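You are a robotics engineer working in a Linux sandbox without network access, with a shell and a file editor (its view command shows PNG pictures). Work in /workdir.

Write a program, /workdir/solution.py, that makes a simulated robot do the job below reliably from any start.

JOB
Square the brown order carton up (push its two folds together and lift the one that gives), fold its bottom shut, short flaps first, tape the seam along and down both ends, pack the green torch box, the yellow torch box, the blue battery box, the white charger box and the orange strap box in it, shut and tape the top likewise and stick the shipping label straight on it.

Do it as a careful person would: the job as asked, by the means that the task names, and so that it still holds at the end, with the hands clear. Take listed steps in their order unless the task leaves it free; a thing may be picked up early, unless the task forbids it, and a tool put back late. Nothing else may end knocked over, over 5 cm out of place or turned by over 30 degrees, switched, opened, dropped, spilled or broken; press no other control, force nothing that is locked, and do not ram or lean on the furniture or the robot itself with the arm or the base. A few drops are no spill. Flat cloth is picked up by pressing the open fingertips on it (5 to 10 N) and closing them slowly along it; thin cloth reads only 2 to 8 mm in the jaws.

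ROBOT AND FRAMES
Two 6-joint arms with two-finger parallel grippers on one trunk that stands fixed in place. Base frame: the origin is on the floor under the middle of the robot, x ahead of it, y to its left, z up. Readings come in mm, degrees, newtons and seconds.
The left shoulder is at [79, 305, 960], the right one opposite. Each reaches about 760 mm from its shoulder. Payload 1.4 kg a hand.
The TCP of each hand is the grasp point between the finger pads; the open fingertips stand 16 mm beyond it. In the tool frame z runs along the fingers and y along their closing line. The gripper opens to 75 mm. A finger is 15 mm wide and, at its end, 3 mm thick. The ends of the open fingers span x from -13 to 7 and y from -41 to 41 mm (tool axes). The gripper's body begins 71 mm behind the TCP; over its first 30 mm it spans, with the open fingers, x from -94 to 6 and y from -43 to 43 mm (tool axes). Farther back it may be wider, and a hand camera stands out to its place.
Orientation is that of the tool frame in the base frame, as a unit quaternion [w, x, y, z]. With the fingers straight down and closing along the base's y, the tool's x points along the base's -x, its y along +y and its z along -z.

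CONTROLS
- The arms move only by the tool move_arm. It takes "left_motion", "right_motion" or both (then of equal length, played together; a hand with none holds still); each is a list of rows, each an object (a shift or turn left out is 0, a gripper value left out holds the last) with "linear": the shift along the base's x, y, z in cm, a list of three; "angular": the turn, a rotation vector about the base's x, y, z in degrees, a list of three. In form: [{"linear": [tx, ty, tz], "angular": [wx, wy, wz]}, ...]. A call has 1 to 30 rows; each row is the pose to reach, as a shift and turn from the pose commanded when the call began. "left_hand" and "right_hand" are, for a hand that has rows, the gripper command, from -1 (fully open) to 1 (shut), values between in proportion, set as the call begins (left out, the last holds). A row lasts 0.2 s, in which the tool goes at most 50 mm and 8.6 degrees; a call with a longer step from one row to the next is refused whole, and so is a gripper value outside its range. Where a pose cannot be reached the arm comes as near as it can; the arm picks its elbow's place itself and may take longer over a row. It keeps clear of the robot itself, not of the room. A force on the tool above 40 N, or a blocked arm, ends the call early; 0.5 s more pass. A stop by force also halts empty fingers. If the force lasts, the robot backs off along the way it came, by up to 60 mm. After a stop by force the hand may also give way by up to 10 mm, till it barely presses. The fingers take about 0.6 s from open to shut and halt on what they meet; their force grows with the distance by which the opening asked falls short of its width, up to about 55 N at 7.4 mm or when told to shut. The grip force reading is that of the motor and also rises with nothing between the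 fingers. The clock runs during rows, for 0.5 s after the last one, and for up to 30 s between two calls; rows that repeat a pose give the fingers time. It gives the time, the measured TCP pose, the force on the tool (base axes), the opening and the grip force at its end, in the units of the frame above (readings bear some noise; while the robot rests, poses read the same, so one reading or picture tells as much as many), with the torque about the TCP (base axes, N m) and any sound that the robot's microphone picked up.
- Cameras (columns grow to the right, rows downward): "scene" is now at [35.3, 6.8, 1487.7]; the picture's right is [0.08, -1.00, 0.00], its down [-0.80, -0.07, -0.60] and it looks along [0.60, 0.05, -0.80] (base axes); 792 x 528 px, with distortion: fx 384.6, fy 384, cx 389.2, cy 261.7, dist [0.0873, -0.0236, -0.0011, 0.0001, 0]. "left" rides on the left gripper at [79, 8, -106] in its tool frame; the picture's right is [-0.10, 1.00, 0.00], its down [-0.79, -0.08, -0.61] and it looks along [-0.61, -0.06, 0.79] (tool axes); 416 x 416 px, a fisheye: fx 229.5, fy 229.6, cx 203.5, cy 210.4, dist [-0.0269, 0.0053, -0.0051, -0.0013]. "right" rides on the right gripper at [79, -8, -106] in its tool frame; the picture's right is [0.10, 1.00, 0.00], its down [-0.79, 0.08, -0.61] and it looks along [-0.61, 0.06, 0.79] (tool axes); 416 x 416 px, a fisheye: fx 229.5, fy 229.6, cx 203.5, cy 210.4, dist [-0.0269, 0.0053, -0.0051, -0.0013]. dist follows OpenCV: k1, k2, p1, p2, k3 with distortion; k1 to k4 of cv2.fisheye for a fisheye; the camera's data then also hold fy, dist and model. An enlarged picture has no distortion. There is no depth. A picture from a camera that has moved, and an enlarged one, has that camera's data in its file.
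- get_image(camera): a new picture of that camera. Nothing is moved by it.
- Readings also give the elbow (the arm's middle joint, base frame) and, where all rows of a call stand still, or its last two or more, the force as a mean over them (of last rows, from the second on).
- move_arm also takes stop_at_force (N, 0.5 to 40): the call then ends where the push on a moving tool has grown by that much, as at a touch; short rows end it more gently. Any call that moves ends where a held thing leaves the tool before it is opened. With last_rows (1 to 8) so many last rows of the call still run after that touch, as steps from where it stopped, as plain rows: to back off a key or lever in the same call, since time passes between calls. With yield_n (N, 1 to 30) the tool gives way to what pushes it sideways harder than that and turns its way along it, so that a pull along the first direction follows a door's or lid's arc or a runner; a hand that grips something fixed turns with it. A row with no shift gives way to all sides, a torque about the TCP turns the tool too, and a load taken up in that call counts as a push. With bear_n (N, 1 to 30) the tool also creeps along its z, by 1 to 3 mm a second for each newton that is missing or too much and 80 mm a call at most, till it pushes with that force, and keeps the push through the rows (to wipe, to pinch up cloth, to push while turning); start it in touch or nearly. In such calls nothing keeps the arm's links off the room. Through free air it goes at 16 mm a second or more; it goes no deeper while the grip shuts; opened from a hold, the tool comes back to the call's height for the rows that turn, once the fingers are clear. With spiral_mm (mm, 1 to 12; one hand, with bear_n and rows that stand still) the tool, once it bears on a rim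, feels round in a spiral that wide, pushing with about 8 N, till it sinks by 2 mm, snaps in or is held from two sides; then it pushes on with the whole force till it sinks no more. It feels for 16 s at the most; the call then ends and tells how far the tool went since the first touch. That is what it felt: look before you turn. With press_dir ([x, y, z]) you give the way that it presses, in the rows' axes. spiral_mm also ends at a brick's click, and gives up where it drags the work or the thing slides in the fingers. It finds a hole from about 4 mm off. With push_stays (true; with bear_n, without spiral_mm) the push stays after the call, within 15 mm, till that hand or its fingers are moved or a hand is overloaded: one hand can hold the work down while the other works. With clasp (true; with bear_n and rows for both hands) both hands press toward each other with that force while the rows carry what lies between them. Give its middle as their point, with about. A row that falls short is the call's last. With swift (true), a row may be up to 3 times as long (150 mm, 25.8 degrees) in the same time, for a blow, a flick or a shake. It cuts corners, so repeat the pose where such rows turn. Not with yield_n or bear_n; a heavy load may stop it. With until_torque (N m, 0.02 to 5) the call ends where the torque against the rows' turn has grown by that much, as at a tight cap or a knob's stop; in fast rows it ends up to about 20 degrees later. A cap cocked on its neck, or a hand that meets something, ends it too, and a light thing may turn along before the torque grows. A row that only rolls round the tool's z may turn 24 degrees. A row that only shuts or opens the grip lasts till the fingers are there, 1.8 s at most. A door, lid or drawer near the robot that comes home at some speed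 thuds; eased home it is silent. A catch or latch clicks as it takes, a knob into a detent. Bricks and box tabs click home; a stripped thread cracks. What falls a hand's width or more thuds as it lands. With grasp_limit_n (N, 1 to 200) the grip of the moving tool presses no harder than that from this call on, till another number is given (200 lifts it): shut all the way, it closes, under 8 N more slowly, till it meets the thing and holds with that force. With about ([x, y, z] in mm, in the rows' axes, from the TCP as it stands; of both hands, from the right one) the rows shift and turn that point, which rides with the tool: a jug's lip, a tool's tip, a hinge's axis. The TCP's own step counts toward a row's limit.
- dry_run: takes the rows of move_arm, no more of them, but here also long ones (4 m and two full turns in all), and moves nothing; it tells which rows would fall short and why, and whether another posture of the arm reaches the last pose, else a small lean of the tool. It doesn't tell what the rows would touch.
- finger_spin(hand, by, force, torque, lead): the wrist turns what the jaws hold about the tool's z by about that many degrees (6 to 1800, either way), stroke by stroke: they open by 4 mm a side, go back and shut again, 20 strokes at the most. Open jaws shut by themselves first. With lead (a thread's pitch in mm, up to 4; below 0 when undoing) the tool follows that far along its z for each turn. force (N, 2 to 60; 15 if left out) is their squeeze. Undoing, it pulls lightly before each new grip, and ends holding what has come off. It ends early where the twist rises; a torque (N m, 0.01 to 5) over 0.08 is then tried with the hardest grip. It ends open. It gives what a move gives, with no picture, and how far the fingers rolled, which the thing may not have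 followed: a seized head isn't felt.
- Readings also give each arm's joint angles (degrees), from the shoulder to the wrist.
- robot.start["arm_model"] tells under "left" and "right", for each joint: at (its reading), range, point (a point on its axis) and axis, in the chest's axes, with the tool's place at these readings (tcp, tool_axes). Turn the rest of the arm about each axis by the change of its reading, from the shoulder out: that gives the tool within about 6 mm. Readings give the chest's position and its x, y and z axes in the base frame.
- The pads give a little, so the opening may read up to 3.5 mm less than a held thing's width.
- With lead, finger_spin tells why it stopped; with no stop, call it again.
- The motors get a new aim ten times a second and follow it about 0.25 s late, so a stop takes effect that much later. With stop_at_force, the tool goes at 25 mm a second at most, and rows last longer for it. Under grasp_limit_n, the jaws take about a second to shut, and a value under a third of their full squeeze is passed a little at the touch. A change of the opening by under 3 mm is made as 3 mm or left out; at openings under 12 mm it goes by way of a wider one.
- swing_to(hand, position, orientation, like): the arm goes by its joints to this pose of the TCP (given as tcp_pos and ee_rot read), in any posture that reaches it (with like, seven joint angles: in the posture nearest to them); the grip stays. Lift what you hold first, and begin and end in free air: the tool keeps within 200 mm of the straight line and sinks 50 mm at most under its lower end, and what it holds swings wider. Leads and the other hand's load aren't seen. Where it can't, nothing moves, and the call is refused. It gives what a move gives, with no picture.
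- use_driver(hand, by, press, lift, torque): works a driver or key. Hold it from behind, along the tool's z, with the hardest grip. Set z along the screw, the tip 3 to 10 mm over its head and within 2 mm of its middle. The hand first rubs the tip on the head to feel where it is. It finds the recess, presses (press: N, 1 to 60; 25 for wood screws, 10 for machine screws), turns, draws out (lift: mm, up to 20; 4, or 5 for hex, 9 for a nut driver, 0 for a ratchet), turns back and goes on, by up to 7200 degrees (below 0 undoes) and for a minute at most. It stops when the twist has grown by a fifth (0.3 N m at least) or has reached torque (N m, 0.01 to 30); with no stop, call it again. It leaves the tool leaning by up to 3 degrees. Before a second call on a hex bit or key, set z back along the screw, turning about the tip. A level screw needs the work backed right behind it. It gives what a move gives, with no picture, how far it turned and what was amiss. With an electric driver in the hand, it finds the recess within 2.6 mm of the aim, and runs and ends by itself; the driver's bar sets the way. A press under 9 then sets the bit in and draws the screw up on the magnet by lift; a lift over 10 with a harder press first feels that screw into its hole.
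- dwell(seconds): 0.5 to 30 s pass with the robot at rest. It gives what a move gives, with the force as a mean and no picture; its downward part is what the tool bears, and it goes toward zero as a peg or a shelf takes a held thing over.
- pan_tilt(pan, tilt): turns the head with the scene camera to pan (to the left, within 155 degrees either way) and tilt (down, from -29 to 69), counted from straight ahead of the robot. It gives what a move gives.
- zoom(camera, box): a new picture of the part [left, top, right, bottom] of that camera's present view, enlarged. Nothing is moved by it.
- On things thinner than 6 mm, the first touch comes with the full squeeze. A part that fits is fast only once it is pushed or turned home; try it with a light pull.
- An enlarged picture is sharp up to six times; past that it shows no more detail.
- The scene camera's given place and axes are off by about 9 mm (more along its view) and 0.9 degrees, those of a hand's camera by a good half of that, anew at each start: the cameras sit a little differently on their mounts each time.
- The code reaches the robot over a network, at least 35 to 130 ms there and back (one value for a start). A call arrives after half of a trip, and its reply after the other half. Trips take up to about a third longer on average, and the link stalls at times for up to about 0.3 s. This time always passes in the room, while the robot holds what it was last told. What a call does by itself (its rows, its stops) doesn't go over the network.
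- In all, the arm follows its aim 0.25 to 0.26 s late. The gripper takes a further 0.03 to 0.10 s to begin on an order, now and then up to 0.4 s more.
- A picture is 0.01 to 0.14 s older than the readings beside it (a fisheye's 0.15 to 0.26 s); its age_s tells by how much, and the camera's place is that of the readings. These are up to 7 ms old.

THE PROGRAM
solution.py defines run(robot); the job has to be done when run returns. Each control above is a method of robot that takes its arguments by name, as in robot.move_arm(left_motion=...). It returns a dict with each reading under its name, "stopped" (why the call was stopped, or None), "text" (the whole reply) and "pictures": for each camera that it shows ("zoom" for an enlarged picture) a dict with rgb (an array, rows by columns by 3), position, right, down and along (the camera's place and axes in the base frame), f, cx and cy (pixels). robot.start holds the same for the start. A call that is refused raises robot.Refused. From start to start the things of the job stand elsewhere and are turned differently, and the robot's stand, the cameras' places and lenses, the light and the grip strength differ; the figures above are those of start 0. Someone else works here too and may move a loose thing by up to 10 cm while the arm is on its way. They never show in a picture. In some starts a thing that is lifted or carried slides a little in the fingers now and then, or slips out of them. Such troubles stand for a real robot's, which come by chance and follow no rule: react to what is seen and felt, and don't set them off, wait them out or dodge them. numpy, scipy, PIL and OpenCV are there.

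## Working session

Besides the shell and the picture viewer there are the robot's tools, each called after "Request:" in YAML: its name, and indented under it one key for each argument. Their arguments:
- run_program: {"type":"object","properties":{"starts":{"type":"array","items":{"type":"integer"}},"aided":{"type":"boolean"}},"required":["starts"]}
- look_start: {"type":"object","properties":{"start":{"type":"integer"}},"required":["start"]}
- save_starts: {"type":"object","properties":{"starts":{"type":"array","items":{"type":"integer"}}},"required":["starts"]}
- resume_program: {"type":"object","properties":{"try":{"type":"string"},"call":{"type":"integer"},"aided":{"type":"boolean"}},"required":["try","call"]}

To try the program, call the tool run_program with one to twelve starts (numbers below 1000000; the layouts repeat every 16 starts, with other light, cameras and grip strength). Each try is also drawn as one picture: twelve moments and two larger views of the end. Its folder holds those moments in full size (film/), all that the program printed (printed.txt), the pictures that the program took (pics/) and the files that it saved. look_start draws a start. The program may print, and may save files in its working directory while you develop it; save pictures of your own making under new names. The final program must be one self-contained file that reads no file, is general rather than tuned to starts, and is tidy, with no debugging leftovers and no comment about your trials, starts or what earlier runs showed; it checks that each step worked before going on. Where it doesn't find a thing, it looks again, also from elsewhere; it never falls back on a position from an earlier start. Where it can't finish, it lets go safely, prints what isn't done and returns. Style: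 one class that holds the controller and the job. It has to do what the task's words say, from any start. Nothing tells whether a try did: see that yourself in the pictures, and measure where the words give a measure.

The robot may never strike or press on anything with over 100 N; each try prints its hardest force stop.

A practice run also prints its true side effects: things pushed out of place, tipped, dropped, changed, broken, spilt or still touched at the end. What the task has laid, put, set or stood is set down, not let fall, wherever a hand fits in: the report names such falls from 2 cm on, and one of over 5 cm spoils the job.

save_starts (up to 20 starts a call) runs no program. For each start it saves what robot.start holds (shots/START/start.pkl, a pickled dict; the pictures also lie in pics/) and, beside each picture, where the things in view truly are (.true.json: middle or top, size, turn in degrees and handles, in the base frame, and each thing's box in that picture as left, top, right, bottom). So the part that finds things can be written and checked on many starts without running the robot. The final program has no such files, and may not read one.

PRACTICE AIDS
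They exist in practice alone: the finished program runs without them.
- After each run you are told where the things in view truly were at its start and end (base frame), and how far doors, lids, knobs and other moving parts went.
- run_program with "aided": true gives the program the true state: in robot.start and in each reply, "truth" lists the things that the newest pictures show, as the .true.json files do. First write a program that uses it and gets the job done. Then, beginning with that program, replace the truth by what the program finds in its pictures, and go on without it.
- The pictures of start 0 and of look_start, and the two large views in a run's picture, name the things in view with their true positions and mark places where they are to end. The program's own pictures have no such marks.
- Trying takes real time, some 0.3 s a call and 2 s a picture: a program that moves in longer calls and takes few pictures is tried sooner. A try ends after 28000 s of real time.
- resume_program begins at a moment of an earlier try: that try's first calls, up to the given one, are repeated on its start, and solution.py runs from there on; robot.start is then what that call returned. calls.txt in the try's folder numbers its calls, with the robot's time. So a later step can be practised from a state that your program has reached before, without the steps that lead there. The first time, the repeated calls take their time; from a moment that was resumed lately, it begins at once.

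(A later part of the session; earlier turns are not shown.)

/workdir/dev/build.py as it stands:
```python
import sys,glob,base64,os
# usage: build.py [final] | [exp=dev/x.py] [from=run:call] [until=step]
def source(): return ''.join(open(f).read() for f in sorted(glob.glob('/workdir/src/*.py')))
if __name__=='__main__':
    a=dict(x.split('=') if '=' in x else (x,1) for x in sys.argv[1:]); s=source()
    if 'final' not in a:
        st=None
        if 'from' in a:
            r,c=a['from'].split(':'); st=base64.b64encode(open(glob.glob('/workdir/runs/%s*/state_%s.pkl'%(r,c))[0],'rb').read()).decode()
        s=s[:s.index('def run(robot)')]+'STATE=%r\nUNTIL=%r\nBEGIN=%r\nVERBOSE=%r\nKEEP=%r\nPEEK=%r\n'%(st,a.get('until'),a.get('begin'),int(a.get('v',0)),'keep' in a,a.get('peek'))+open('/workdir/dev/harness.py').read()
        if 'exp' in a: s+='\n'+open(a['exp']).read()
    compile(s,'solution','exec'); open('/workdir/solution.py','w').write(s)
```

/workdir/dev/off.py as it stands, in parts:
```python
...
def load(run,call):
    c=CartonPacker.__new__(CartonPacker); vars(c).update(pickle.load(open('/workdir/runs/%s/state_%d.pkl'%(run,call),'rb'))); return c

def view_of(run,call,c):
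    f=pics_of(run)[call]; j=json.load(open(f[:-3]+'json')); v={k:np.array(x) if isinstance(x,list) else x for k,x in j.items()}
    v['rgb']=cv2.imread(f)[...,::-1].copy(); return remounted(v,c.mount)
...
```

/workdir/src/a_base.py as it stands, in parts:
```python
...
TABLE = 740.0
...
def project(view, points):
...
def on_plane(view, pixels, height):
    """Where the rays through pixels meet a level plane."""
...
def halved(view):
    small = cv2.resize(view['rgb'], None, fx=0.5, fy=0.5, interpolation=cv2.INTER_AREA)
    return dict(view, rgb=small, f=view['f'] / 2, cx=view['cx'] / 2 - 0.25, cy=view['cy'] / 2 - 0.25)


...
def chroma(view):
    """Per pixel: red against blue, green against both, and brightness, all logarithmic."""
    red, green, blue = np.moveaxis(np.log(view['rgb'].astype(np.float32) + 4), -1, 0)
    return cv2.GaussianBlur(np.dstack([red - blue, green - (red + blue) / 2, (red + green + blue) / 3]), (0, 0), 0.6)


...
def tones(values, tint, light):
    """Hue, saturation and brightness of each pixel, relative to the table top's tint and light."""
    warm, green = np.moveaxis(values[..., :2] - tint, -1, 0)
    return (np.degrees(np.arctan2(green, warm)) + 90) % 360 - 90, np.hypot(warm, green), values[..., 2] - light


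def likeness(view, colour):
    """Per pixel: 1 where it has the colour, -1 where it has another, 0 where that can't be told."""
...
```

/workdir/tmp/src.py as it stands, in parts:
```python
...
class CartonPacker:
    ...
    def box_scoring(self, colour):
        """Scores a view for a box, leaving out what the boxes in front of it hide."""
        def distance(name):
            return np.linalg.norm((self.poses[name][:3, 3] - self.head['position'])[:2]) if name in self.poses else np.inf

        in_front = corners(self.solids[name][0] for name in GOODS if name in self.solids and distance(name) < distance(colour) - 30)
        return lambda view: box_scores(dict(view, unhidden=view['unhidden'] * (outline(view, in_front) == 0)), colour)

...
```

```bash
cd /workdir; wc -l src/*.py; cat src/c_sight.py
```

```text
   610 src/a_base.py
   232 src/b_motion.py
   247 src/c_sight.py
   178 src/d_carton.py
   195 src/d_flaps.py
   255 src/e_tape.py
   192 src/f_pack.py
   100 src/g_label.py
    54 src/z_end.py
  2063 total
    # ------------------------------------------------------------ seeing

    def unhidden(self, view, bare=False):
        """Per pixel: 0 where an arm or, unless bare, what it holds is in the way, else 1."""
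        clear = np.ones(view['rgb'].shape[:2], np.float32)
        for hand in HANDS:
            beads = self.beads(hand, solve(hand, self.tool(hand))[0], self.width(hand), bare)
            depths = (beads[:, :3] - view['position']) @ view['along']
            beads, depths = beads[depths > 60], depths[depths > 60]
            for pixel, radius in zip(project(view, beads[:, :3]), view['f'] * (1.15 * beads[:, 3] + 11) / depths):
                cv2.circle(clear, tuple(int(value) for value in pixel.clip(-9000, 9000)), int(radius), 0, -1)
        return clear

    def overview(self):
        """The head's whole view, with its colours worked out and what lies beyond the table masked."""
        view = remounted(self.call('get_image', camera='scene')['pictures']['scene'], self.mount)
        if self.tint is None:
            self.tint = table_tint(view)
        values, unhidden = chroma(view), self.unhidden(view)
        light = table_light(values, self.tint, unhidden)
        self.head = dict(view, size=view['rgb'].shape[1::-1], rgb=None, lights=np.dstack([values[..., 2], light]))
        tiles = corners(solid(pose(), (x, y, TABLE), (130, 200, 0)) for x in range(215, 1020, 130) for y in range(-700, 701, 200))
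        return dict(view, tones=tones(values, self.tint, light), unhidden=unhidden * (outline(view, tiles) > 0), print=3)

    def close_up(self, point, radius, bare=False):
        """An enlarged view from the head of what lies within radius of a point, matched to the overview's exposure."""
        size = np.array(self.head['size'])
        half = radius * self.head['f'] / np.dot(point - self.head['position'], self.head['along'])
        half = np.clip(half, size[1] / 12, size[1] / 2) * size / size[1]
        middle = np.clip(project(self.head, point), half, size - half)
        left, top, right, bottom = box = [int(value) for value in (*(middle - half), *(middle + half))]
        view = halved(remounted(self.call('zoom', camera='scene', box=box)['pictures']['zoom'], self.mount))
        values, unhidden = chroma(view), self.unhidden(view, bare)
        before, light = np.moveaxis(cv2.resize(self.head['lights'][top:bottom, left:right], unhidden.shape[::-1]), -1, 0)
        exposure = np.median((values[..., 2] - before)[unhidden >= unhidden.max()])
        strokes = 3 if view['f'] < 600 else 5  # pixels across printed strokes
        return dict(view, tones=tones(values, self.tint, light + exposure), unhidden=unhidden, print=strokes)

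    def calibrate(self):
        views = []
        for pan, tilt in ((-45, 66), (-30, 35), (30, 35), (45, 66), (0, 68), (0, 53)):
            self.call('pan_tilt', pan=pan, tilt=tilt)
            views.append(self.call('get_image', camera='scene')['pictures']['scene'])
        self.mount = mounting_error(views)

    def search(self, view, scores, model, height, yaws, joined=5):
        """The places (x, y, yaw) at which a model fits patches of its colour, the best first."""
        def cover(place):
            return covered(view, scores, model(*place))

        def fit(place):
            return agreement(view, scores, model(*place))

        def centred(point, yaw):
            moments = cv2.moments(outline(view, sum(model(*point[:2], yaw)[::2], [])) * view['unhidden'])
            middle = on_plane(view, vec(moments['m10'], moments['m01']) / (moments['m00'] + 1), height)
            return vec(*(2 * point - middle)[:2], yaw)

        points = patches(view, scores[0], height, joined)
        behind, beside, _ = apply(inverse(self.poses['card']), points).T
        groups = [sorted((centred(point, yaw) for yaw in yaws), key=cover)[-4:] for point in points[(behind < 0) | (abs(beside) > 260)]]
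        found = [max((fitted(view, scores, model, trial, (12, 12, 8), rounds=1) for trial in group), key=cover)
                 for group in sorted(groups, key=lambda group: fit(group[-1]))[-5:]]
        return sorted((place for place in found if fit(place) > 0), key=fit, reverse=True)

    def locate(self, name, scoring, model, height, radius, yaws, guess=None, joined=5, good=0.6, around=None):
        """A thing's place (x, y, yaw) and a view of it. It is sought at guess, around a point, all over, then with the head turned."""
        def guesses():
            if guess is not None:
                yield guess
            for point in (guess, around):
                if point is not None:
                    view = self.close_up(vec(*point[:2], height), radius + 170)
                    yield from self.search(view, scoring(view), model, height, yaws, joined)[:2]
            for pan in (0, 30, -30):
                if pan:
                    self.call('pan_tilt', pan=pan, tilt=50)
                view = self.overview()
                if pan:
                    self.call('pan_tilt', pan=0, tilt=53)
                    self.overview()
                yield from self.search(view, scoring(view), model, height, yaws, joined)[:3]

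        for trial in guesses():
            near = self.close_up(vec(*trial[:2], height), radius)
            scores = scoring(near)
            if trial is guess and in_sight(near, model(*guess)) < 0.25 and covered(near, scores[:1], model(*guess)) > -20:
                return guess, near
            turns = (0, 180) if len(scores) > 1 else (0,)
            place = max((fitted(near, scores, model, trial + (0, 0, turn), (8, 8, 4)) for turn in turns),
                        key=lambda place: covered(near, scores, model(*place)))
            if agreement(near, scores, model(*place)) > good:
                return place, near
        raise RuntimeError(f'the {name} is not to be seen')

    def known_place(self, name):
        return vec(*self.poses[name][:2, 3], heading(self.poses[name])) if name in self.poses else None

    def body(self, place=None, shear=None):
        """Frame at the middle of the carton's walls, with z toward its upper (or near) end."""
        place = self.place if place is None else place
        if self.lying:
            rise = CARD + WIDTH / 2 * np.sin(np.radians(self.shear if shear is None else shear))
            return level(*place, TABLE + rise) @ pose(R=rot(Y, -90))
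        return level(*place, TABLE + DEPTH / 2 + (FLAP if self.lower == OPEN else CARD / 2))

    def carton_at(self, place=None, shear=None, upper=None):
        return carton_solids(self.body(place, shear), self.shear if shear is None else shear,
                             self.upper if upper is None else upper, self.lower)

    def set_carton(self, place=None, **state):
        self.place = self.place if place is None else np.array(place, float)
        vars(self).update(state)
        self.solids['carton'] = self.carton_at()

    def see_carton(self, with_shear=False):
        """The carton's place, and the angle between its walls as long as that can change."""
        def model(x, y, yaw, shear=self.shear):
            return [corners(self.carton_at((x, y, yaw), shear))]

        def scoring(view):
            flaps = [solid(self.rim(), (15, 0, 55), (WIDTH + 50, LENGTH + 50, 110))] if self.upper == HALF_SHUT else []
            contents = [solid(self.rim(), (0, 0, -35), (WIDTH, LENGTH - 40, 0))] if self.packed else []
            if self.packed and self.upper == SHUT:
                contents = [solid(self.label_place(), (0, 0, 0), (LABEL_SIZE[0] + 50, LABEL_SIZE[1] + 40, 0))]
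            score = likeness(view, 'brown') * (outline(view, corners(flaps)) == 0)
            score = np.where(outline(view, corners(self.solids['card'])) > 0, score.clip(-1, 0), score)
            return [np.where(outline(view, corners(contents)) > 0, score.clip(0), score)]

        (x, y, yaw), view = self.locate('carton', scoring, model, self.body((0, 0, 0))[2, 3], 260, range(-45, 46, 15), self.place,
                                        good=0.3 if self.upper == HALF_SHUT else 0.55)
        place = vec(x, y, wrap(yaw, 180))
        if with_shear or self.shear > 45 and self.lower == OPEN and self.upper in (OPEN, SPLAYED):
            *place, self.shear = fitted(view, scoring(view), model, vec(*place, self.shear), (5, 5, 2, 4))
        self.set_carton(place)
        return view

    def see_tube(self):
        """The lying carton's place and the angle between its walls."""
        view = self.close_up(vec(*self.place[:2], TABLE + 70), 290)
        scores = [likeness(view, 'brown')]

        def model(x, y, yaw, shear):
            return [corners(self.carton_at((x, y, yaw), np.clip(shear, 2, 135)))]

        x, y, _ = next(iter(patches(view, scores[0], TABLE + 70, 5)), (*self.place[:2], 0))
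        found = [fitted(view, scores, model, vec(x, y, self.place[2], shear), (12, 12, 5, 12)) for shear in (5, 50, 90)]
        best = max(found, key=lambda parameters: agreement(view, scores, model(*parameters)))
        self.set_carton(best[:3], shear=float(np.clip(best[3], 2, 135)))
        if agreement(view, scores, model(*best)) < 0.6:
            self.see_carton()

    def see_gun(self):
        place, _ = self.locate('tape gun', coloured('red'), lambda *place: [gun_red_parts(level(*place, GUN_HEIGHT))], GUN_HEIGHT + 20,
                            190, range(0, 360, 15), self.known_place('gun'), joined=25)
        self.set_gun(level(*place, GUN_HEIGHT))

    def set_gun(self, G):
        self.poses['gun'], self.solids['gun'] = G, gun_solids(G)

    def see_label(self):
        def model(*place):
            return [label_parts(level(*place, LABEL_HEIGHT), FLAT)]

        (x, y, yaw), _ = self.locate('label', coloured('white'), model, LABEL_HEIGHT, 110, range(-45, 46, 15), self.known_place('label'))
        label = self.poses['label'] = level(x, y, wrap(yaw, 180), LABEL_HEIGHT)
        self.solids['feeder'] = [solid(label, (26, 0, -38), (114, 116, 76)), solid(label, (0, 0, 0), (*LABEL_SIZE, 2))]

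    def resting(self, colour, x, y, yaw):
        """The pose of a box at a place on its board, or beside it."""
        outside = max((max(np.abs(apply(inverse(T), (x, y, 0))[:2]) - half[:2]) for T, half in self.solids.get('order board', [])), default=-99)
        return level(x, y, yaw, np.interp(outside, (-10, 20), (BOARD_TOP, TABLE)) + GOODS[colour][2] / 2)

    def box_model(self, colour):
        return lambda *place: box_layers(self.resting(colour, *place), np.array(GOODS[colour]), self.head['position'])

    def box_scoring(self, colour):
        """Scores a view for a box, leaving out what the boxes in front of it hide."""
        def distance(name):
            return np.linalg.norm((self.poses[name][:3, 3] - self.head['position'])[:2]) if name in self.poses else np.inf

        in_front = corners(self.solids[name][0] for name in GOODS if name in self.solids and distance(name) < distance(colour) - 30)
        return lambda view: box_scores(dict(view, unhidden=view['unhidden'] * (outline(view, in_front) == 0)), colour)

    def see_box(self, colour):
        length, _, height = GOODS[colour]
        others = [self.poses[name][:3, 3] for name in GOODS if name in self.solids]
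        place, view = self.locate(colour + ' box', self.box_scoring(colour), self.box_model(colour), BOARD_TOP + height / 2, length / 2 + 50,
                                  range(0, 360, 20), self.known_place(colour), good=0.45, around=np.mean(others, 0) if others else None)
        self.set_box(colour, self.resting(colour, *place))
        return view

    def box_has_moved(self, colour, before):
        """Whether a box, of which the hand may now hide a part, fits its known place worse than in an earlier view."""
        layers = self.box_model(colour)(*self.known_place(colour))
        now = self.close_up(self.poses[colour][:3, 3], GOODS[colour][0] / 2 + 50)
        fits = [agreement(view, [score * now['unhidden'] for score in self.box_scoring(colour)(view)], layers) for view in (before, now)]
        return fits[1] < fits[0] - 0.25

    def set_box(self, colour, B):
        self.poses[colour], self.solids[colour] = B, [solid(B, (0, 0, 0), GOODS[colour])]

    def see_card(self):
        def model(*place):
            return [corners([sign_solid(level(*place))])]

        view = self.overview()
        white = [cv2.morphologyEx(likeness(view, 'white'), cv2.MORPH_CLOSE, np.ones((25, 25))) * view['unhidden']]
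        trial = max((vec(x, y, 0) for x in range(500, 900, 40) for y in range(-200, 350, 50)), key=lambda place: covered(view, white, model(*place)))
        self.poses['card'] = level(*fitted(view, white, model, trial, (20, 20, 4)))
        self.solids['card'] = [sign_solid(self.poses['card'])]

    def see_scale(self):
        """Correct the head camera's place along its view by the known size of the flat carton."""
        def model(x, y, yaw, nearer):
            return [[part - nearer * view['along'] * (0, 0, 1) for part in corners(self.carton_at((x, y, yaw)))]]

        view = self.see_carton()
        nearer = fitted(view, [likeness(view, 'brown')], model, vec(*self.place, -OUTLINE_GAIN), (3, 3, 1, 8))[3]
        self.mount[2] += np.clip(nearer + OUTLINE_GAIN, -20, 20)
        self.overview()
        self.see_carton()

    def see_boards(self):
        """The two boards, each of which lies under some of the things."""
        goods = np.mean([self.poses[colour][:2, 3] for colour in GOODS], 0)
        tools = (self.poses['label'][:2, 3] + 2 * self.poses['gun'][:2, 3]) / 3
        for name, size, middle, yaw in (('order board', (210, 320, 8), goods, heading(self.poses['green'])),
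                                        ('tools board', (340, 270, 8), tools, heading(self.poses['label']))):
            def model(*place, size=size):
                return [corners([solid(level(*place), (0, 0, 4), size)])]

            near = self.close_up(vec(*middle, TABLE), 260)
            self.poses[name] = level(*fitted(near, [likeness(near, 'slate')], model, vec(*middle, yaw), (25, 25, 4)))
            self.solids[name] = [solid(self.poses[name], (0, 0, 4), size)]

    def survey(self):
        self.travel(PARKED, PARKED, grip={'left': 0, 'right': 0})
        self.calibrate()
        self.see_card()
        self.see_scale()
        self.see_gun()
        self.see_label()
        for colour in GOODS:
            self.see_box(colour)
        self.see_boards()
```

View /workdir/tmp/s.png

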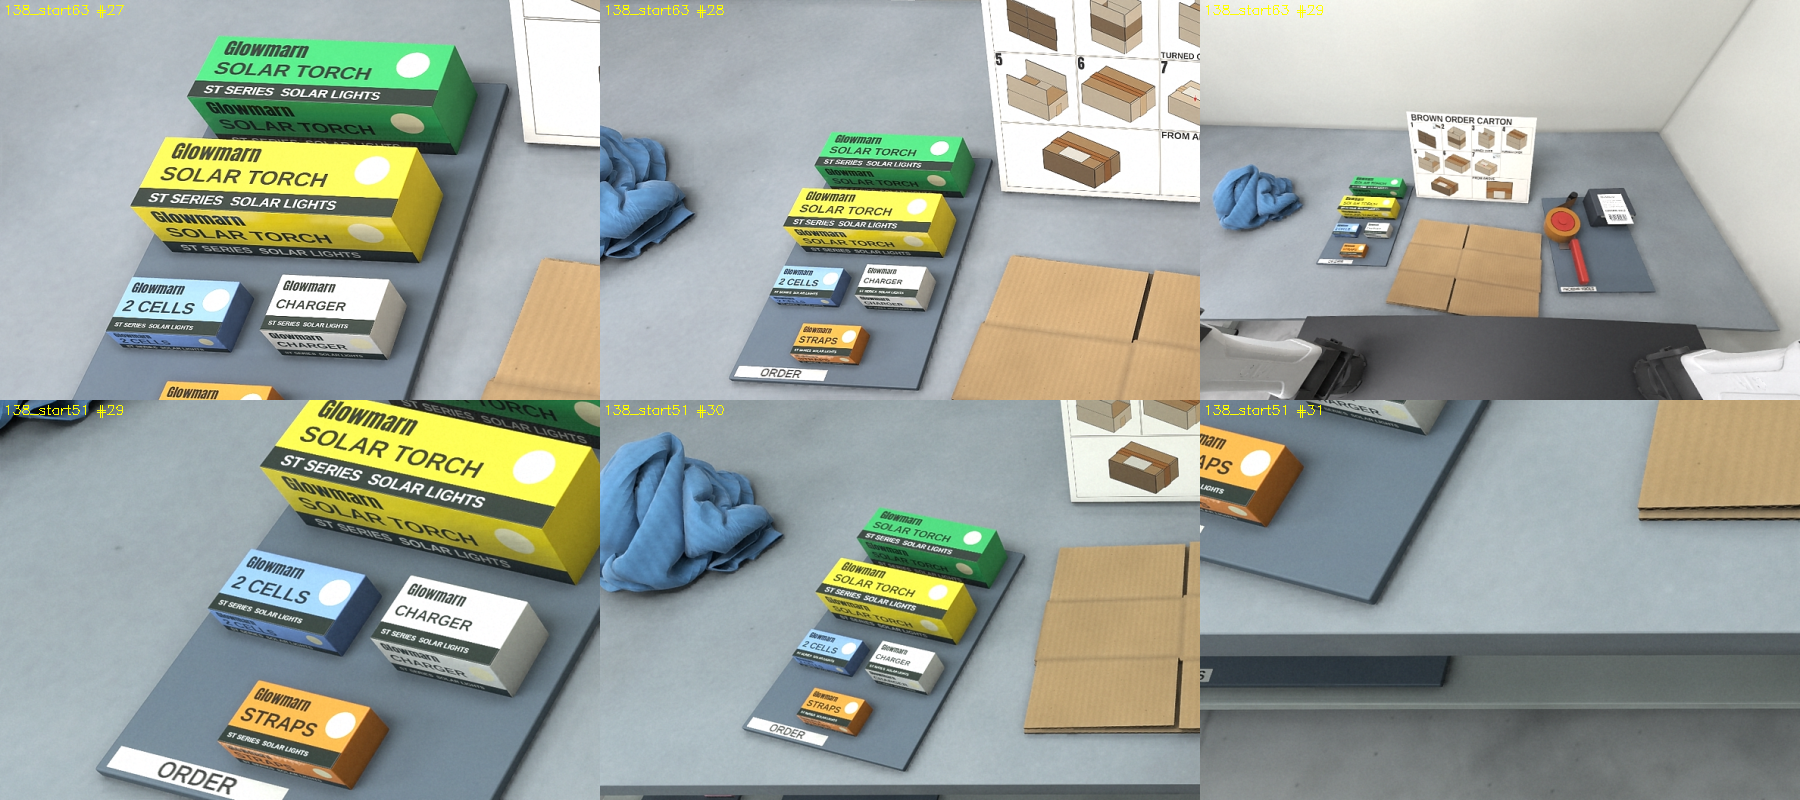

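```bash
cd /workdir; sed -n 1,75p src/a_base.py; echo ......; grep -n "^def \|^# " src/a_base.py | sed -n 1,200p | tr '\n' ';' | cut -c1-3500
```

```text
"""Sets up, packs, tapes and labels an order carton with two arms.

Lengths are in mm, angles in degrees and forces in N. Poses are 4 x 4 matrices in the base frame.
A solid is a (pose, half sizes) pair; beads are rows of (x, y, z, radius).
"""
import contextlib
import functools
import itertools
import re

import cv2
import numpy as np
from scipy.optimize import least_squares, minimize
from scipy.spatial.transform import Rotation

X, Y, Z = np.eye(3)
TABLE = 740.0
BOARD_TOP = TABLE + 8.0

# The arms
HANDS = ('left', 'right')
SIDE = {'left': 1.0, 'right': -1.0}
OTHER = {'left': 'right', 'right': 'left'}
LEFT_SHOULDER = np.array([60.0, 300.0, 960.0])
JOINT_LOW = np.array([-148.0, -88.0, 2.0, -88.0, 2.0, -118.0])
JOINT_HIGH = np.array([173.0, 118.0, 175.0, 88.0, 178.0, 118.0])
JOINT_STIFFNESS = np.array([80.0, 80.0, 80.0, 10.0, 10.0, 10.0])  # N m per radian
PARKED = np.array([-75.0, 0.0, 88.0, 80.0, 90.0, -20.0])
ALOFT = np.array([-25.0, -10.0, 55.0, 60.0, 90.0, 0.0])
WRIST_TO_TCP = np.array([44.0, 0.0, 166.3])
FULL_OPENING = 75.0
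LOAD_SAG = {'left': 10.0, 'right': 38.0}  # how far a box, and the tape gun, hang below their commanded places
LONGEST_LAG = 100.0  # an arm that stays much farther behind its command counts as blocked

# The carton, between its creases
LENGTH, WIDTH, DEPTH, FLAP, CARD = 250.0, 180.0, 96.5, 90.0, 3.5
OPEN, SHUT = (0.0,) * 4, (90.0,) * 4  # angles of the near, far, left and right flap
SPLAYED, HALF_SHUT = (-2.0, -2.0, 0.0, 0.0), (55.0, 55.0, 85.0, 85.0)
ASTRIDE_SEAM = 60.0  # the jaws' opening with a finger on each long flap

GOODS = {'green': (172.0, 56.0, 56.0), 'yellow': (172.0, 56.0, 56.0), 'blue': (72.0, 40.0, 22.0),
         'white': (70.0, 40.0, 34.0), 'orange': (66.0, 36.0, 24.0)}
TORCHES, SMALL_GOODS = ('green', 'yellow'), ('blue', 'white', 'orange')
BOX_SQUEEZE = 14.0  # a full squeeze would crush a box

# The label, and its profiles from the pinched end on: distance from its middle and height
LABEL_SIZE = (114.0, 76.0)
LABEL_HEIGHT = BOARD_TOP + 75.0
PINCH_DEPTH = 14.0
FLAT = ((-57, 0), (57, 0))
LANDED = ((-57, 9), (-35, 3), (-5, 0), (57, 0))
LANDING = ((-56, 29), (-22, 15), (18, 4), (55, 0))
HANGING = ((-55, 67), (-22, 49), (8, 24), (32, -2))

# The tape gun, in a frame at its middle with x toward the roller and z up as it lies
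GUN_HEIGHT = BOARD_TOP + 29.0
GUN_WEIGHT = 4.5
GUN_CENTROID = np.array([12.0, 0.0, 0.0])
ROLLER = np.array([141.5, -50.5, 0.0])
AT_WALL = LENGTH / 2 + CARD + 12.0  # how far the roller's axis is from the carton's middle on an end wall
TAIL = 64.0  # how far the roller goes down an end wall
HIGH_SLANT, LOW_SLANT = 14.0, 7.0  # grips for the carton standing on its flaps, and on its bottom

OUTLINE_GAIN = 8.0  # a drawn outline is a little fat: as if the flat carton were this much nearer

# Ranges of hue, saturation and brightness relative to the table top
COLOURS = {
    'brown': ((-9, 20), (0.29, 1.8), (-3, 3)),
    'red': ((-40, -8), (0.6, 9), (-3, 3)),
    'green': ((85, 150), (0.3, 9), (-3, 3)),
    'yellow': ((16, 45), (0.55, 9), (-3, 3)),
    'orange': ((-6, 16), (0.65, 9), (-3, 3)),
    'tape': ((-4, 20), (0.85, 9), (-3, 3)),
    'blue': ((165, 215), (0.24, 0.6), (-0.7, 3)),
    'deep blue': ((165, 215), (0.5, 9), (-3, 3)),
......
20:# The arms;35:# The carton, between its creases;46:# The label, and its profiles from the pinched end on: distance from its middle and height;55:# The tape gun, in a frame at its middle with x toward the roller and z up as it lies;66:# Ranges of hue, saturation and brightness relative to the table top;82:# ---------------------------------------------------------------- geometry;84:def vec(*values):;88:def unit(v):;92:def rot(axis, degrees):;99:def to_rotvec(R):;103:def from_rotvec(v):;107:def frame(z, x):;114:def pose(p=(0, 0, 0), R=np.eye(3)):;121:def level(x, y, yaw, z=TABLE):;125:def heading(T):;129:def wrap(angle, period=360):;133:def inverse(T):;137:def apply(T, points):;141:def shifted(T, shift):;145:def blend(A, B, share):;150:def rows_between(A, B, step, turn):;155:def solid(T, centre, size):;159:def corners(solids):;164:def strung(*capsules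):;173:def placed(T, beads):;178:def gap_to_solids(beads, solids, floor=TABLE):;188:def gap_to_beads(beads, others):;194:# ---------------------------------------------------------------- the arms;205:def links(hand, q):;216:def forward(hand, q):;220:def solve(hand, T):;242:def jacobian(hand, q, point):;251:def loaded(hand, T, *pushes):;260:def within_reach(hand, T, axis):;266:def reachable(hand, T):;282:def hand_beads(hand, opening):;293:def at_tip(tip, R, x=-3.0, y=0.0):;298:# ---------------------------------------------------------------- the things;300:def carton_solids(body, shear, upper, lower):;315:def on_flap(angle, reach, off=5.0):;321:def into_flap(angle, inward):;325:def over_end(hand, tip, pitch, slew, roll=0.0, across=0.0):;331:def gun_on_seam(y, z, lean, slew, tilt):;337:def handle_grip(slant=None):;342:def gun_solids(G):;347:def disc(x, y, radius, *heights):;352:def gun_red_parts(G):;356:def gun_layers(G, from_behind):;370:def box_grip(size, offset=0.0, lean=0.0, tilt=0.0):;378:def box_beads(size):;385:def box_layers(T, size, eye):;399:def label_parts(L, profile):;404:def sign_solid(foot):;409:# ---------------------------------------------------------------- pictures;411:def project(view, points):;429:def on_plane(view, pixels, height):;440:def remounted(view, error):;447:def halved(view):;452:def table_grid(step):;457:def sampled(view, image, points):;466:def mounting_error(views):;500:def chroma(view):;506:def table_tint(view):;515:def table_light(values, tint, unhidden):;524:def tones(values, tint, light):;530:def likeness(view, colour):;544:def coloured(colour):;548:def in_large_patch(view, mask, area):;555:def box_scores(view, colour):;564:def outline(view, parts):;573:def agreement(view, scores, layers):;582:def covered(view, scores, layers):;586:def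 in_sight(view, layers):;592:def fitted(view, scores, model, guess, steps, rounds=2):;602:def patches(view, score, height, size):;
```

```bash
cd /workdir; awk '/^def chroma/,0' src/a_base.py; cat dev/off.py
```

```text
def chroma(view):
    """Per pixel: red against blue, green against both, and brightness, all logarithmic."""
    red, green, blue = np.moveaxis(np.log(view['rgb'].astype(np.float32) + 4), -1, 0)
    return cv2.GaussianBlur(np.dstack([red - blue, green - (red + blue) / 2, (red + green + blue) / 3]), (0, 0), 0.6)


def table_tint(view):
    """The commonest greyish chroma on the table plane."""
    values, seen = sampled(view, cv2.blur(chroma(view), (3, 3)), table_grid(8.0)[:-15])
    values = values[seen & (np.abs(values[..., 0]) < 0.35) & (np.abs(values[..., 1]) < 0.12) & (values[..., 2] > 4.3)]
    trials = np.arange(-0.35, 0.35, 0.005)
    near = np.abs(values[:, :1] - trials) < 0.025
    return np.median(values[near[:, near.sum(0).argmax()], :2], 0)


def table_light(values, tint, unhidden):
    """The brightness that the bare table top has near each pixel."""
    bare = (np.linalg.norm(values[..., :2] - tint, axis=-1) < 0.055) & (values[..., 2] > 4.2)
    bare = cv2.erode(bare * unhidden, np.ones((3, 3)))
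    usual = np.median(values[bare > 0, 2])
    total, weight = (cv2.GaussianBlur(image, (0, 0), 35) for image in ((values[..., 2] - usual) * bare, bare))
    return usual + total / (weight + 0.003)


def tones(values, tint, light):
    """Hue, saturation and brightness of each pixel, relative to the table top's tint and light."""
    warm, green = np.moveaxis(values[..., :2] - tint, -1, 0)
    return (np.degrees(np.arctan2(green, warm)) + 90) % 360 - 90, np.hypot(warm, green), values[..., 2] - light


def likeness(view, colour):
    """Per pixel: 1 where it has the colour, -1 where it has another, 0 where that can't be told."""
    _, saturation, light = view['tones']
    score = np.ones_like(light)
    for values, (low, high), soft in zip(view['tones'], COLOURS[colour], (3, min(0.12, abs(COLOURS[colour][1][0]) / 2), 0.1)):
        score = np.minimum(score, np.minimum(values - low, high - values) / soft)
    score = score.clip(-1, 1)
    if colour == 'slate':
        score[(score < 0) & ((saturation > 0.1) | (light < -0.7) | (light > 0.25))] = 0
    elif colour not in ('brown', 'red'):
        score = cv2.morphologyEx(score, cv2.MORPH_CLOSE, np.ones((view['print'],) * 2))
    return score * view['unhidden']


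def coloured(colour):
    return lambda view: [likeness(view, colour)]


def in_large_patch(view, mask, area):
    """Per pixel: whether it belongs to a patch of the mask that covers more than an area on the table."""
    _, labels, stats, middles = cv2.connectedComponentsWithStats(mask.astype(np.uint8))
    depths = (on_plane(view, middles, TABLE) - view['position']) @ view['along']
    return mask & (stats[:, cv2.CC_STAT_AREA] * (depths / view['f']) ** 2 > area)[labels]


def box_scores(view, colour):
    """Scores for the layers of box_layers."""
    score, dark, pale = likeness(view, colour), likeness(view, 'dark'), likeness(view, 'white').clip(0)
    if colour == 'blue':
        score[in_large_patch(view, np.maximum(score, likeness(view, 'deep blue')) > 0, 6000)] = -1
    shaded = -0.3 * dark - 0.4 * pale if colour == 'white' else 0.7 * score.clip(0)
    return [np.maximum(score, 0.5 * (dark.clip(0) + pale - 1.2 * view['unhidden'])), 0.5 * (dark.clip(0) - score.clip(0)), shaded]


def outline(view, parts):
    """The picture's area that convex parts, each given by its points, cover together."""
    cover = np.zeros(view['rgb'].shape[:2], np.uint8)
    for points in parts:
        hull = cv2.convexHull(np.round(16 * project(view, points).clip(-2000, 3000)).astype(np.int32))
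        cv2.fillConvexPoly(cover, hull, 255, cv2.LINE_AA, 4)
    return cover


def agreement(view, scores, layers):
    """How well a model fits: 1 if its colour fills its first layer and nothing around it, 0 or less if it doesn't."""
    insides = [outline(view, parts) > 127 for parts in layers]
    whole = np.any(insides, 0).astype(np.uint8)
    ring = cv2.dilate(whole, np.ones((11, 11))) > cv2.dilate(whole, np.ones((5, 5)))
    values = scores[0][insides[0]]
    return 1.15 * values.sum() / (np.abs(values).sum() + 0.15 * len(values) + 1) - 2 * scores[0][ring].clip(0).sum() / (ring.sum() + 1)


def covered(view, scores, layers):
    return sum(outline(view, parts).ravel() @ score.ravel() for parts, score in zip(layers, scores)) / 255


def in_sight(view, layers):
    """The share of a model's first layer that nothing of the robot hides."""
    cover = outline(view, layers[0])
    return (cover * view['unhidden']).sum() / (cover.sum() + 1)


def fitted(view, scores, model, guess, steps, rounds=2):
    """The parameters near guess at which the layers of model(*parameters) cover the best-scoring pixels."""
    steps, move = np.asarray(steps, float), np.zeros(len(steps))
    for size in (1.0, -0.4)[:rounds]:
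        simplex = move + size * np.vstack([np.zeros(len(steps)), np.eye(len(steps))])
        move = minimize(lambda move: 0.5 * move @ move - covered(view, scores, model(*(guess + move * steps))), move,
                        method='Nelder-Mead', options=dict(initial_simplex=simplex, xatol=0.03, fatol=1e9, maxfev=500)).x
    return guess + move * steps


def patches(view, score, height, size):
    """Middles of the largest patches of a colour over the table, joined across gaps of a given size."""
    joined = cv2.morphologyEx((score > 0.3).astype(np.uint8), cv2.MORPH_CLOSE, np.ones((size, size)))
    _, _, stats, middles = cv2.connectedComponentsWithStats(joined)
    order = 1 + np.argsort(-stats[1:, cv2.CC_STAT_AREA])
    points = on_plane(view, middles[order[stats[order, cv2.CC_STAT_AREA] > 25]], height)
    return points[(points[:, 0] > 120) & (points[:, 0] < 1000) & (np.abs(points[:, 1]) < 800)][:10]


# offline: state + picture of a call
import sys,glob,pickle,json,re,os
sys.path.insert(0,'/workdir/dev')
from build import source
exec(source())
np.set_printoptions(precision=2,suppress=True,linewidth=200)
from picn import pics_of
def load(run,call):
    c=CartonPacker.__new__(CartonPacker); vars(c).update(pickle.load(open('/workdir/runs/%s/state_%d.pkl'%(run,call),'rb'))); return c

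def view_of(run,call,c):
    f=pics_of(run)[call]; j=json.load(open(f[:-3]+'json')); v={k:np.array(x) if isinstance(x,list) else x for k,x in j.items()}
    v['rgb']=cv2.imread(f)[...,::-1].copy(); return remounted(v,c.mount)
import time
class Fake:
    """ideal arms: they reach every row"""
    class Refused(Exception): pass
    def __init__(s):
        s.T={h:forward(h,PARKED) for h in HANDS}; s.w={h:0. for h in HANDS}; s.hook=None; s.clock=0.; s.start=s.reply()
    def reply(s):
        r=dict(stopped=None,text='',clock=s.clock)
        for h in HANDS:
            x,y,z,w=Rotation.from_matrix(s.T[h][:3,:3]).as_quat(); r.update({h+'_tcp_pos':s.T[h][:3,3].copy(),h+'_ee_rot':[w,x,y,z],h+'_grip_width':s.w[h],h+'_joint angles':[0]*7,h+'_ft_force':[0,0,0]})
        return r
    def move_arm(s,**k):
        A=dict(s.T); hands=[h for h in HANDS if h+'_motion' in k]
        for h in hands:
            if h+'_hand' in k: s.w[h]=(1-k[h+'_hand'])*37.5
        for i in range(len(k[hands[0]+'_motion'])):
            for h in hands:
                row=k[h+'_motion'][i]; s.T[h]=pose(A[h][:3,3]+10*np.array(row['linear']),from_rotvec(row['angular'])@A[h][:3,:3])
            s.clock+=.2
            if s.hook: s.hook(hands)
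        s.clock+=.5; return s.reply()
    def __getattr__(s,n): return lambda **k:s.reply()
```

```bash
cd /workdir; sed -n 66,81p src/a_base.py; ls tmp/*.py | tr '\n' ' '; ls shots | tr '\n' ' '; ls runs/138_start63 | grep state | sort -t_ -k2 -n | head -20 | tr '\n' ' '; cat dev/picn.py | head -30
```

```text
# Ranges of hue, saturation and brightness relative to the table top
COLOURS = {
    'brown': ((-9, 20), (0.29, 1.8), (-3, 3)),
    'red': ((-40, -8), (0.6, 9), (-3, 3)),
    'green': ((85, 150), (0.3, 9), (-3, 3)),
    'yellow': ((16, 45), (0.55, 9), (-3, 3)),
    'orange': ((-6, 16), (0.65, 9), (-3, 3)),
    'tape': ((-4, 20), (0.85, 9), (-3, 3)),
    'blue': ((165, 215), (0.24, 0.6), (-0.7, 3)),
    'deep blue': ((165, 215), (0.5, 9), (-3, 3)),
    'white': ((-999, 999), (-1, 0.27), (0.15, 3)),
    'dark': ((-999, 999), (-1, 0.4), (-9, -0.55)),
    'slate': ((140, 220), (0.06, 0.24), (-0.95, -0.05)),
}


tmp/a.py tmp/a1.py tmp/a2.py tmp/a3.py tmp/a4.py tmp/a5.py tmp/a6.py tmp/a7.py tmp/a8.py tmp/att.py tmp/b.py tmp/c1.py tmp/cal.py tmp/cards.py tmp/col.py tmp/col2.py tmp/e.py tmp/ed1.py tmp/ed2.py tmp/ed3.py tmp/ed4.py tmp/edit1.py tmp/edit2.py tmp/f1.py tmp/ff.py tmp/g1.py tmp/g2.py tmp/g3.py tmp/g4.py tmp/g5.py tmp/gs.py tmp/le.py tmp/m1.py tmp/o1.py tmp/o2.py tmp/opt.py tmp/opt2.py tmp/opt3.py tmp/ov.py tmp/p.py tmp/p1.py tmp/p2.py tmp/p3.py tmp/p4.py tmp/p5.py tmp/p6.py tmp/r1.py tmp/r2.py tmp/r3.py tmp/r4.py tmp/r5.py tmp/s1.py tmp/s2.py tmp/s3.py tmp/s4.py tmp/s5.py tmp/src.py tmp/t.py tmp/t1.py tmp/t10.py tmp/t2.py tmp/t3.py tmp/t4.py tmp/t5.py tmp/t6.py tmp/t7.py tmp/t8.py tmp/t8b.py tmp/t8c.py tmp/t9.py tmp/v1.py tmp/v2.py tmp/v3.py tmp/v4.py 0 1 10 11 12 13 14 15 2 3 4 5 6 7 8 9 state_0.pkl state_1.pkl state_2.pkl state_3.pkl state_4.pkl state_5.pkl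 state_6.pkl state_7.pkl state_8.pkl state_9.pkl state_10.pkl state_11.pkl state_12.pkl state_13.pkl state_14.pkl state_15.pkl state_16.pkl state_17.pkl state_18.pkl state_19.pkl import sys,glob,re,os
def pics_of(run):
    """call number -> picture file, for zoom and get_image calls"""
    d=glob.glob('/workdir/runs/%s*'%run)[0]; calls=[int(m.group(1)) for l in open(d+'/log.txt') for m in [re.match(r'#(\d+) (zoom|get_image)',l)] if m]
    files=[f for f in sorted(glob.glob(d+'/pics/*.png'),key=lambda f:int(os.path.basename(f).split('_')[0])) if not os.path.basename(f).startswith('000')]
    if 'KEEP=False' in open(d+'/solution.py').read(): files=files[:-1]
    return dict(zip(calls[::-1],files[::-1]))
if __name__=='__main__':
    # picn.py cols width [crop=l,t,r,b] run:call ...
    import cv2,numpy as np
    cols,w=int(sys.argv[1]),int(sys.argv[2]); a=sys.argv[3:]; crop=None
    if a[0].startswith('crop'): crop=[int(x) for x in a.pop(0)[5:].split(',')]
    ims=[]
    for x in a:
        r,ns=x.split(':'); P=pics_of(r)
        for n in ns.split(','):
            n=min(k for k in P if k>=int(n)); im=cv2.imread(P[n])
            if crop: im=im[crop[1]:crop[3],crop[0]:crop[2]]
            im=cv2.resize(im,(w,w*2//3 if not crop and im.shape[0]<im.shape[1] else w*im.shape[0]//im.shape[1]),interpolation=cv2.INTER_AREA if w<im.shape[1] else cv2.INTER_CUBIC); cv2.putText(im,'%s #%d'%(r,n),(3,14),0,.45,(0,255,255),1); ims.append(im)
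    ims+=[0*ims[0]]*(-len(ims)%cols); cv2.imwrite('/workdir/tmp/s.png',np.vstack([np.hstack(ims[i:i+cols]) for i in range(0,len(ims),cols)]))
```

```bash
cd /workdir; cat > tmp/a.py <<'E'
exec(open('/workdir/dev/off.py').read())
def zoomed(run,call):
    c=load(run,call); view=halved(view_of(run,call,c))
    return c,view
def mk(run,call,ovcall=None):
    c=load(run,call); raw=view_of(run,call,c); j=raw
    log=open('/workdir/runs/%s/log.txt'%run).read()
    return c,raw,log
ims=[]
import ast
def closeup(run,call):
    c=load(run,call); raw=view_of(run,call,c)
    view=halved(raw)
    # recover the box from the view
    size=np.array(c.head['size']); 
    cor=np.array([[0,0],view['rgb'].shape[1::-1]],float)
    pts=on_plane(view,cor,TABLE); (l,t),(r,b)=project(c.head,pts).round().astype(int).clip(0,size)
    values,unhidden=chroma(view),np.ones(view['rgb'].shape[:2],np.float32)
    before,light=np.moveaxis(cv2.resize(c.head['lights'][t:b,l:r],unhidden.shape[::-1]),-1,0)
    e=np.median(values[...,2]-before)
    return c,dict(view,tones=tones(values,c.tint,light+e),unhidden=unhidden,print=3 if view['f']<600 else 5)
if __name__=='__main__':
  rows=[]
  for run,call,col in (('138_start63',28,'blue'),('138_start63',27,'blue'),('138_start51',30,'white'),('138_start51',31,'white')):
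    c,v=closeup(run,call); s=c.box_scoring(col)(v)
    print(run,c.tint)
    a=np.hstack([v['rgb'][...,::-1]]+[cv2.cvtColor(((x.clip(-1,1)+1)*127).astype(np.uint8),cv2.COLOR_GRAY2BGR) for x in (likeness(v,col),s[0],s[1])])
    rows.append(a)
    if call==27:
        h,sat,l=v['tones']; print('top',[np.round(np.median(x[192:204,120:135]),2) for x in (h,sat,l)],'table',[np.round(np.median(x[100:120,20:50]),2) for x in (h,sat,l)], 'board',[np.round(np.median(x[236:246,200:250]),2) for x in (h,sat,l)])
  cv2.imwrite('tmp/s.png',np.vstack(rows))
E
python3 tmp/a.py
```

```text
138_start63 [-0.07  0.01]
138_start63 [-0.07  0.01]
top [np.float32(161.07), np.float32(0.21), np.float32(0.19)] table [np.float32(186.7), np.float32(0.01), np.float32(0.03)] board [np.float32(180.92), np.float32(0.12), np.float32(-0.27)]
138_start51 [-0.1   0.03]
138_start51 [-0.1   0.03]
```

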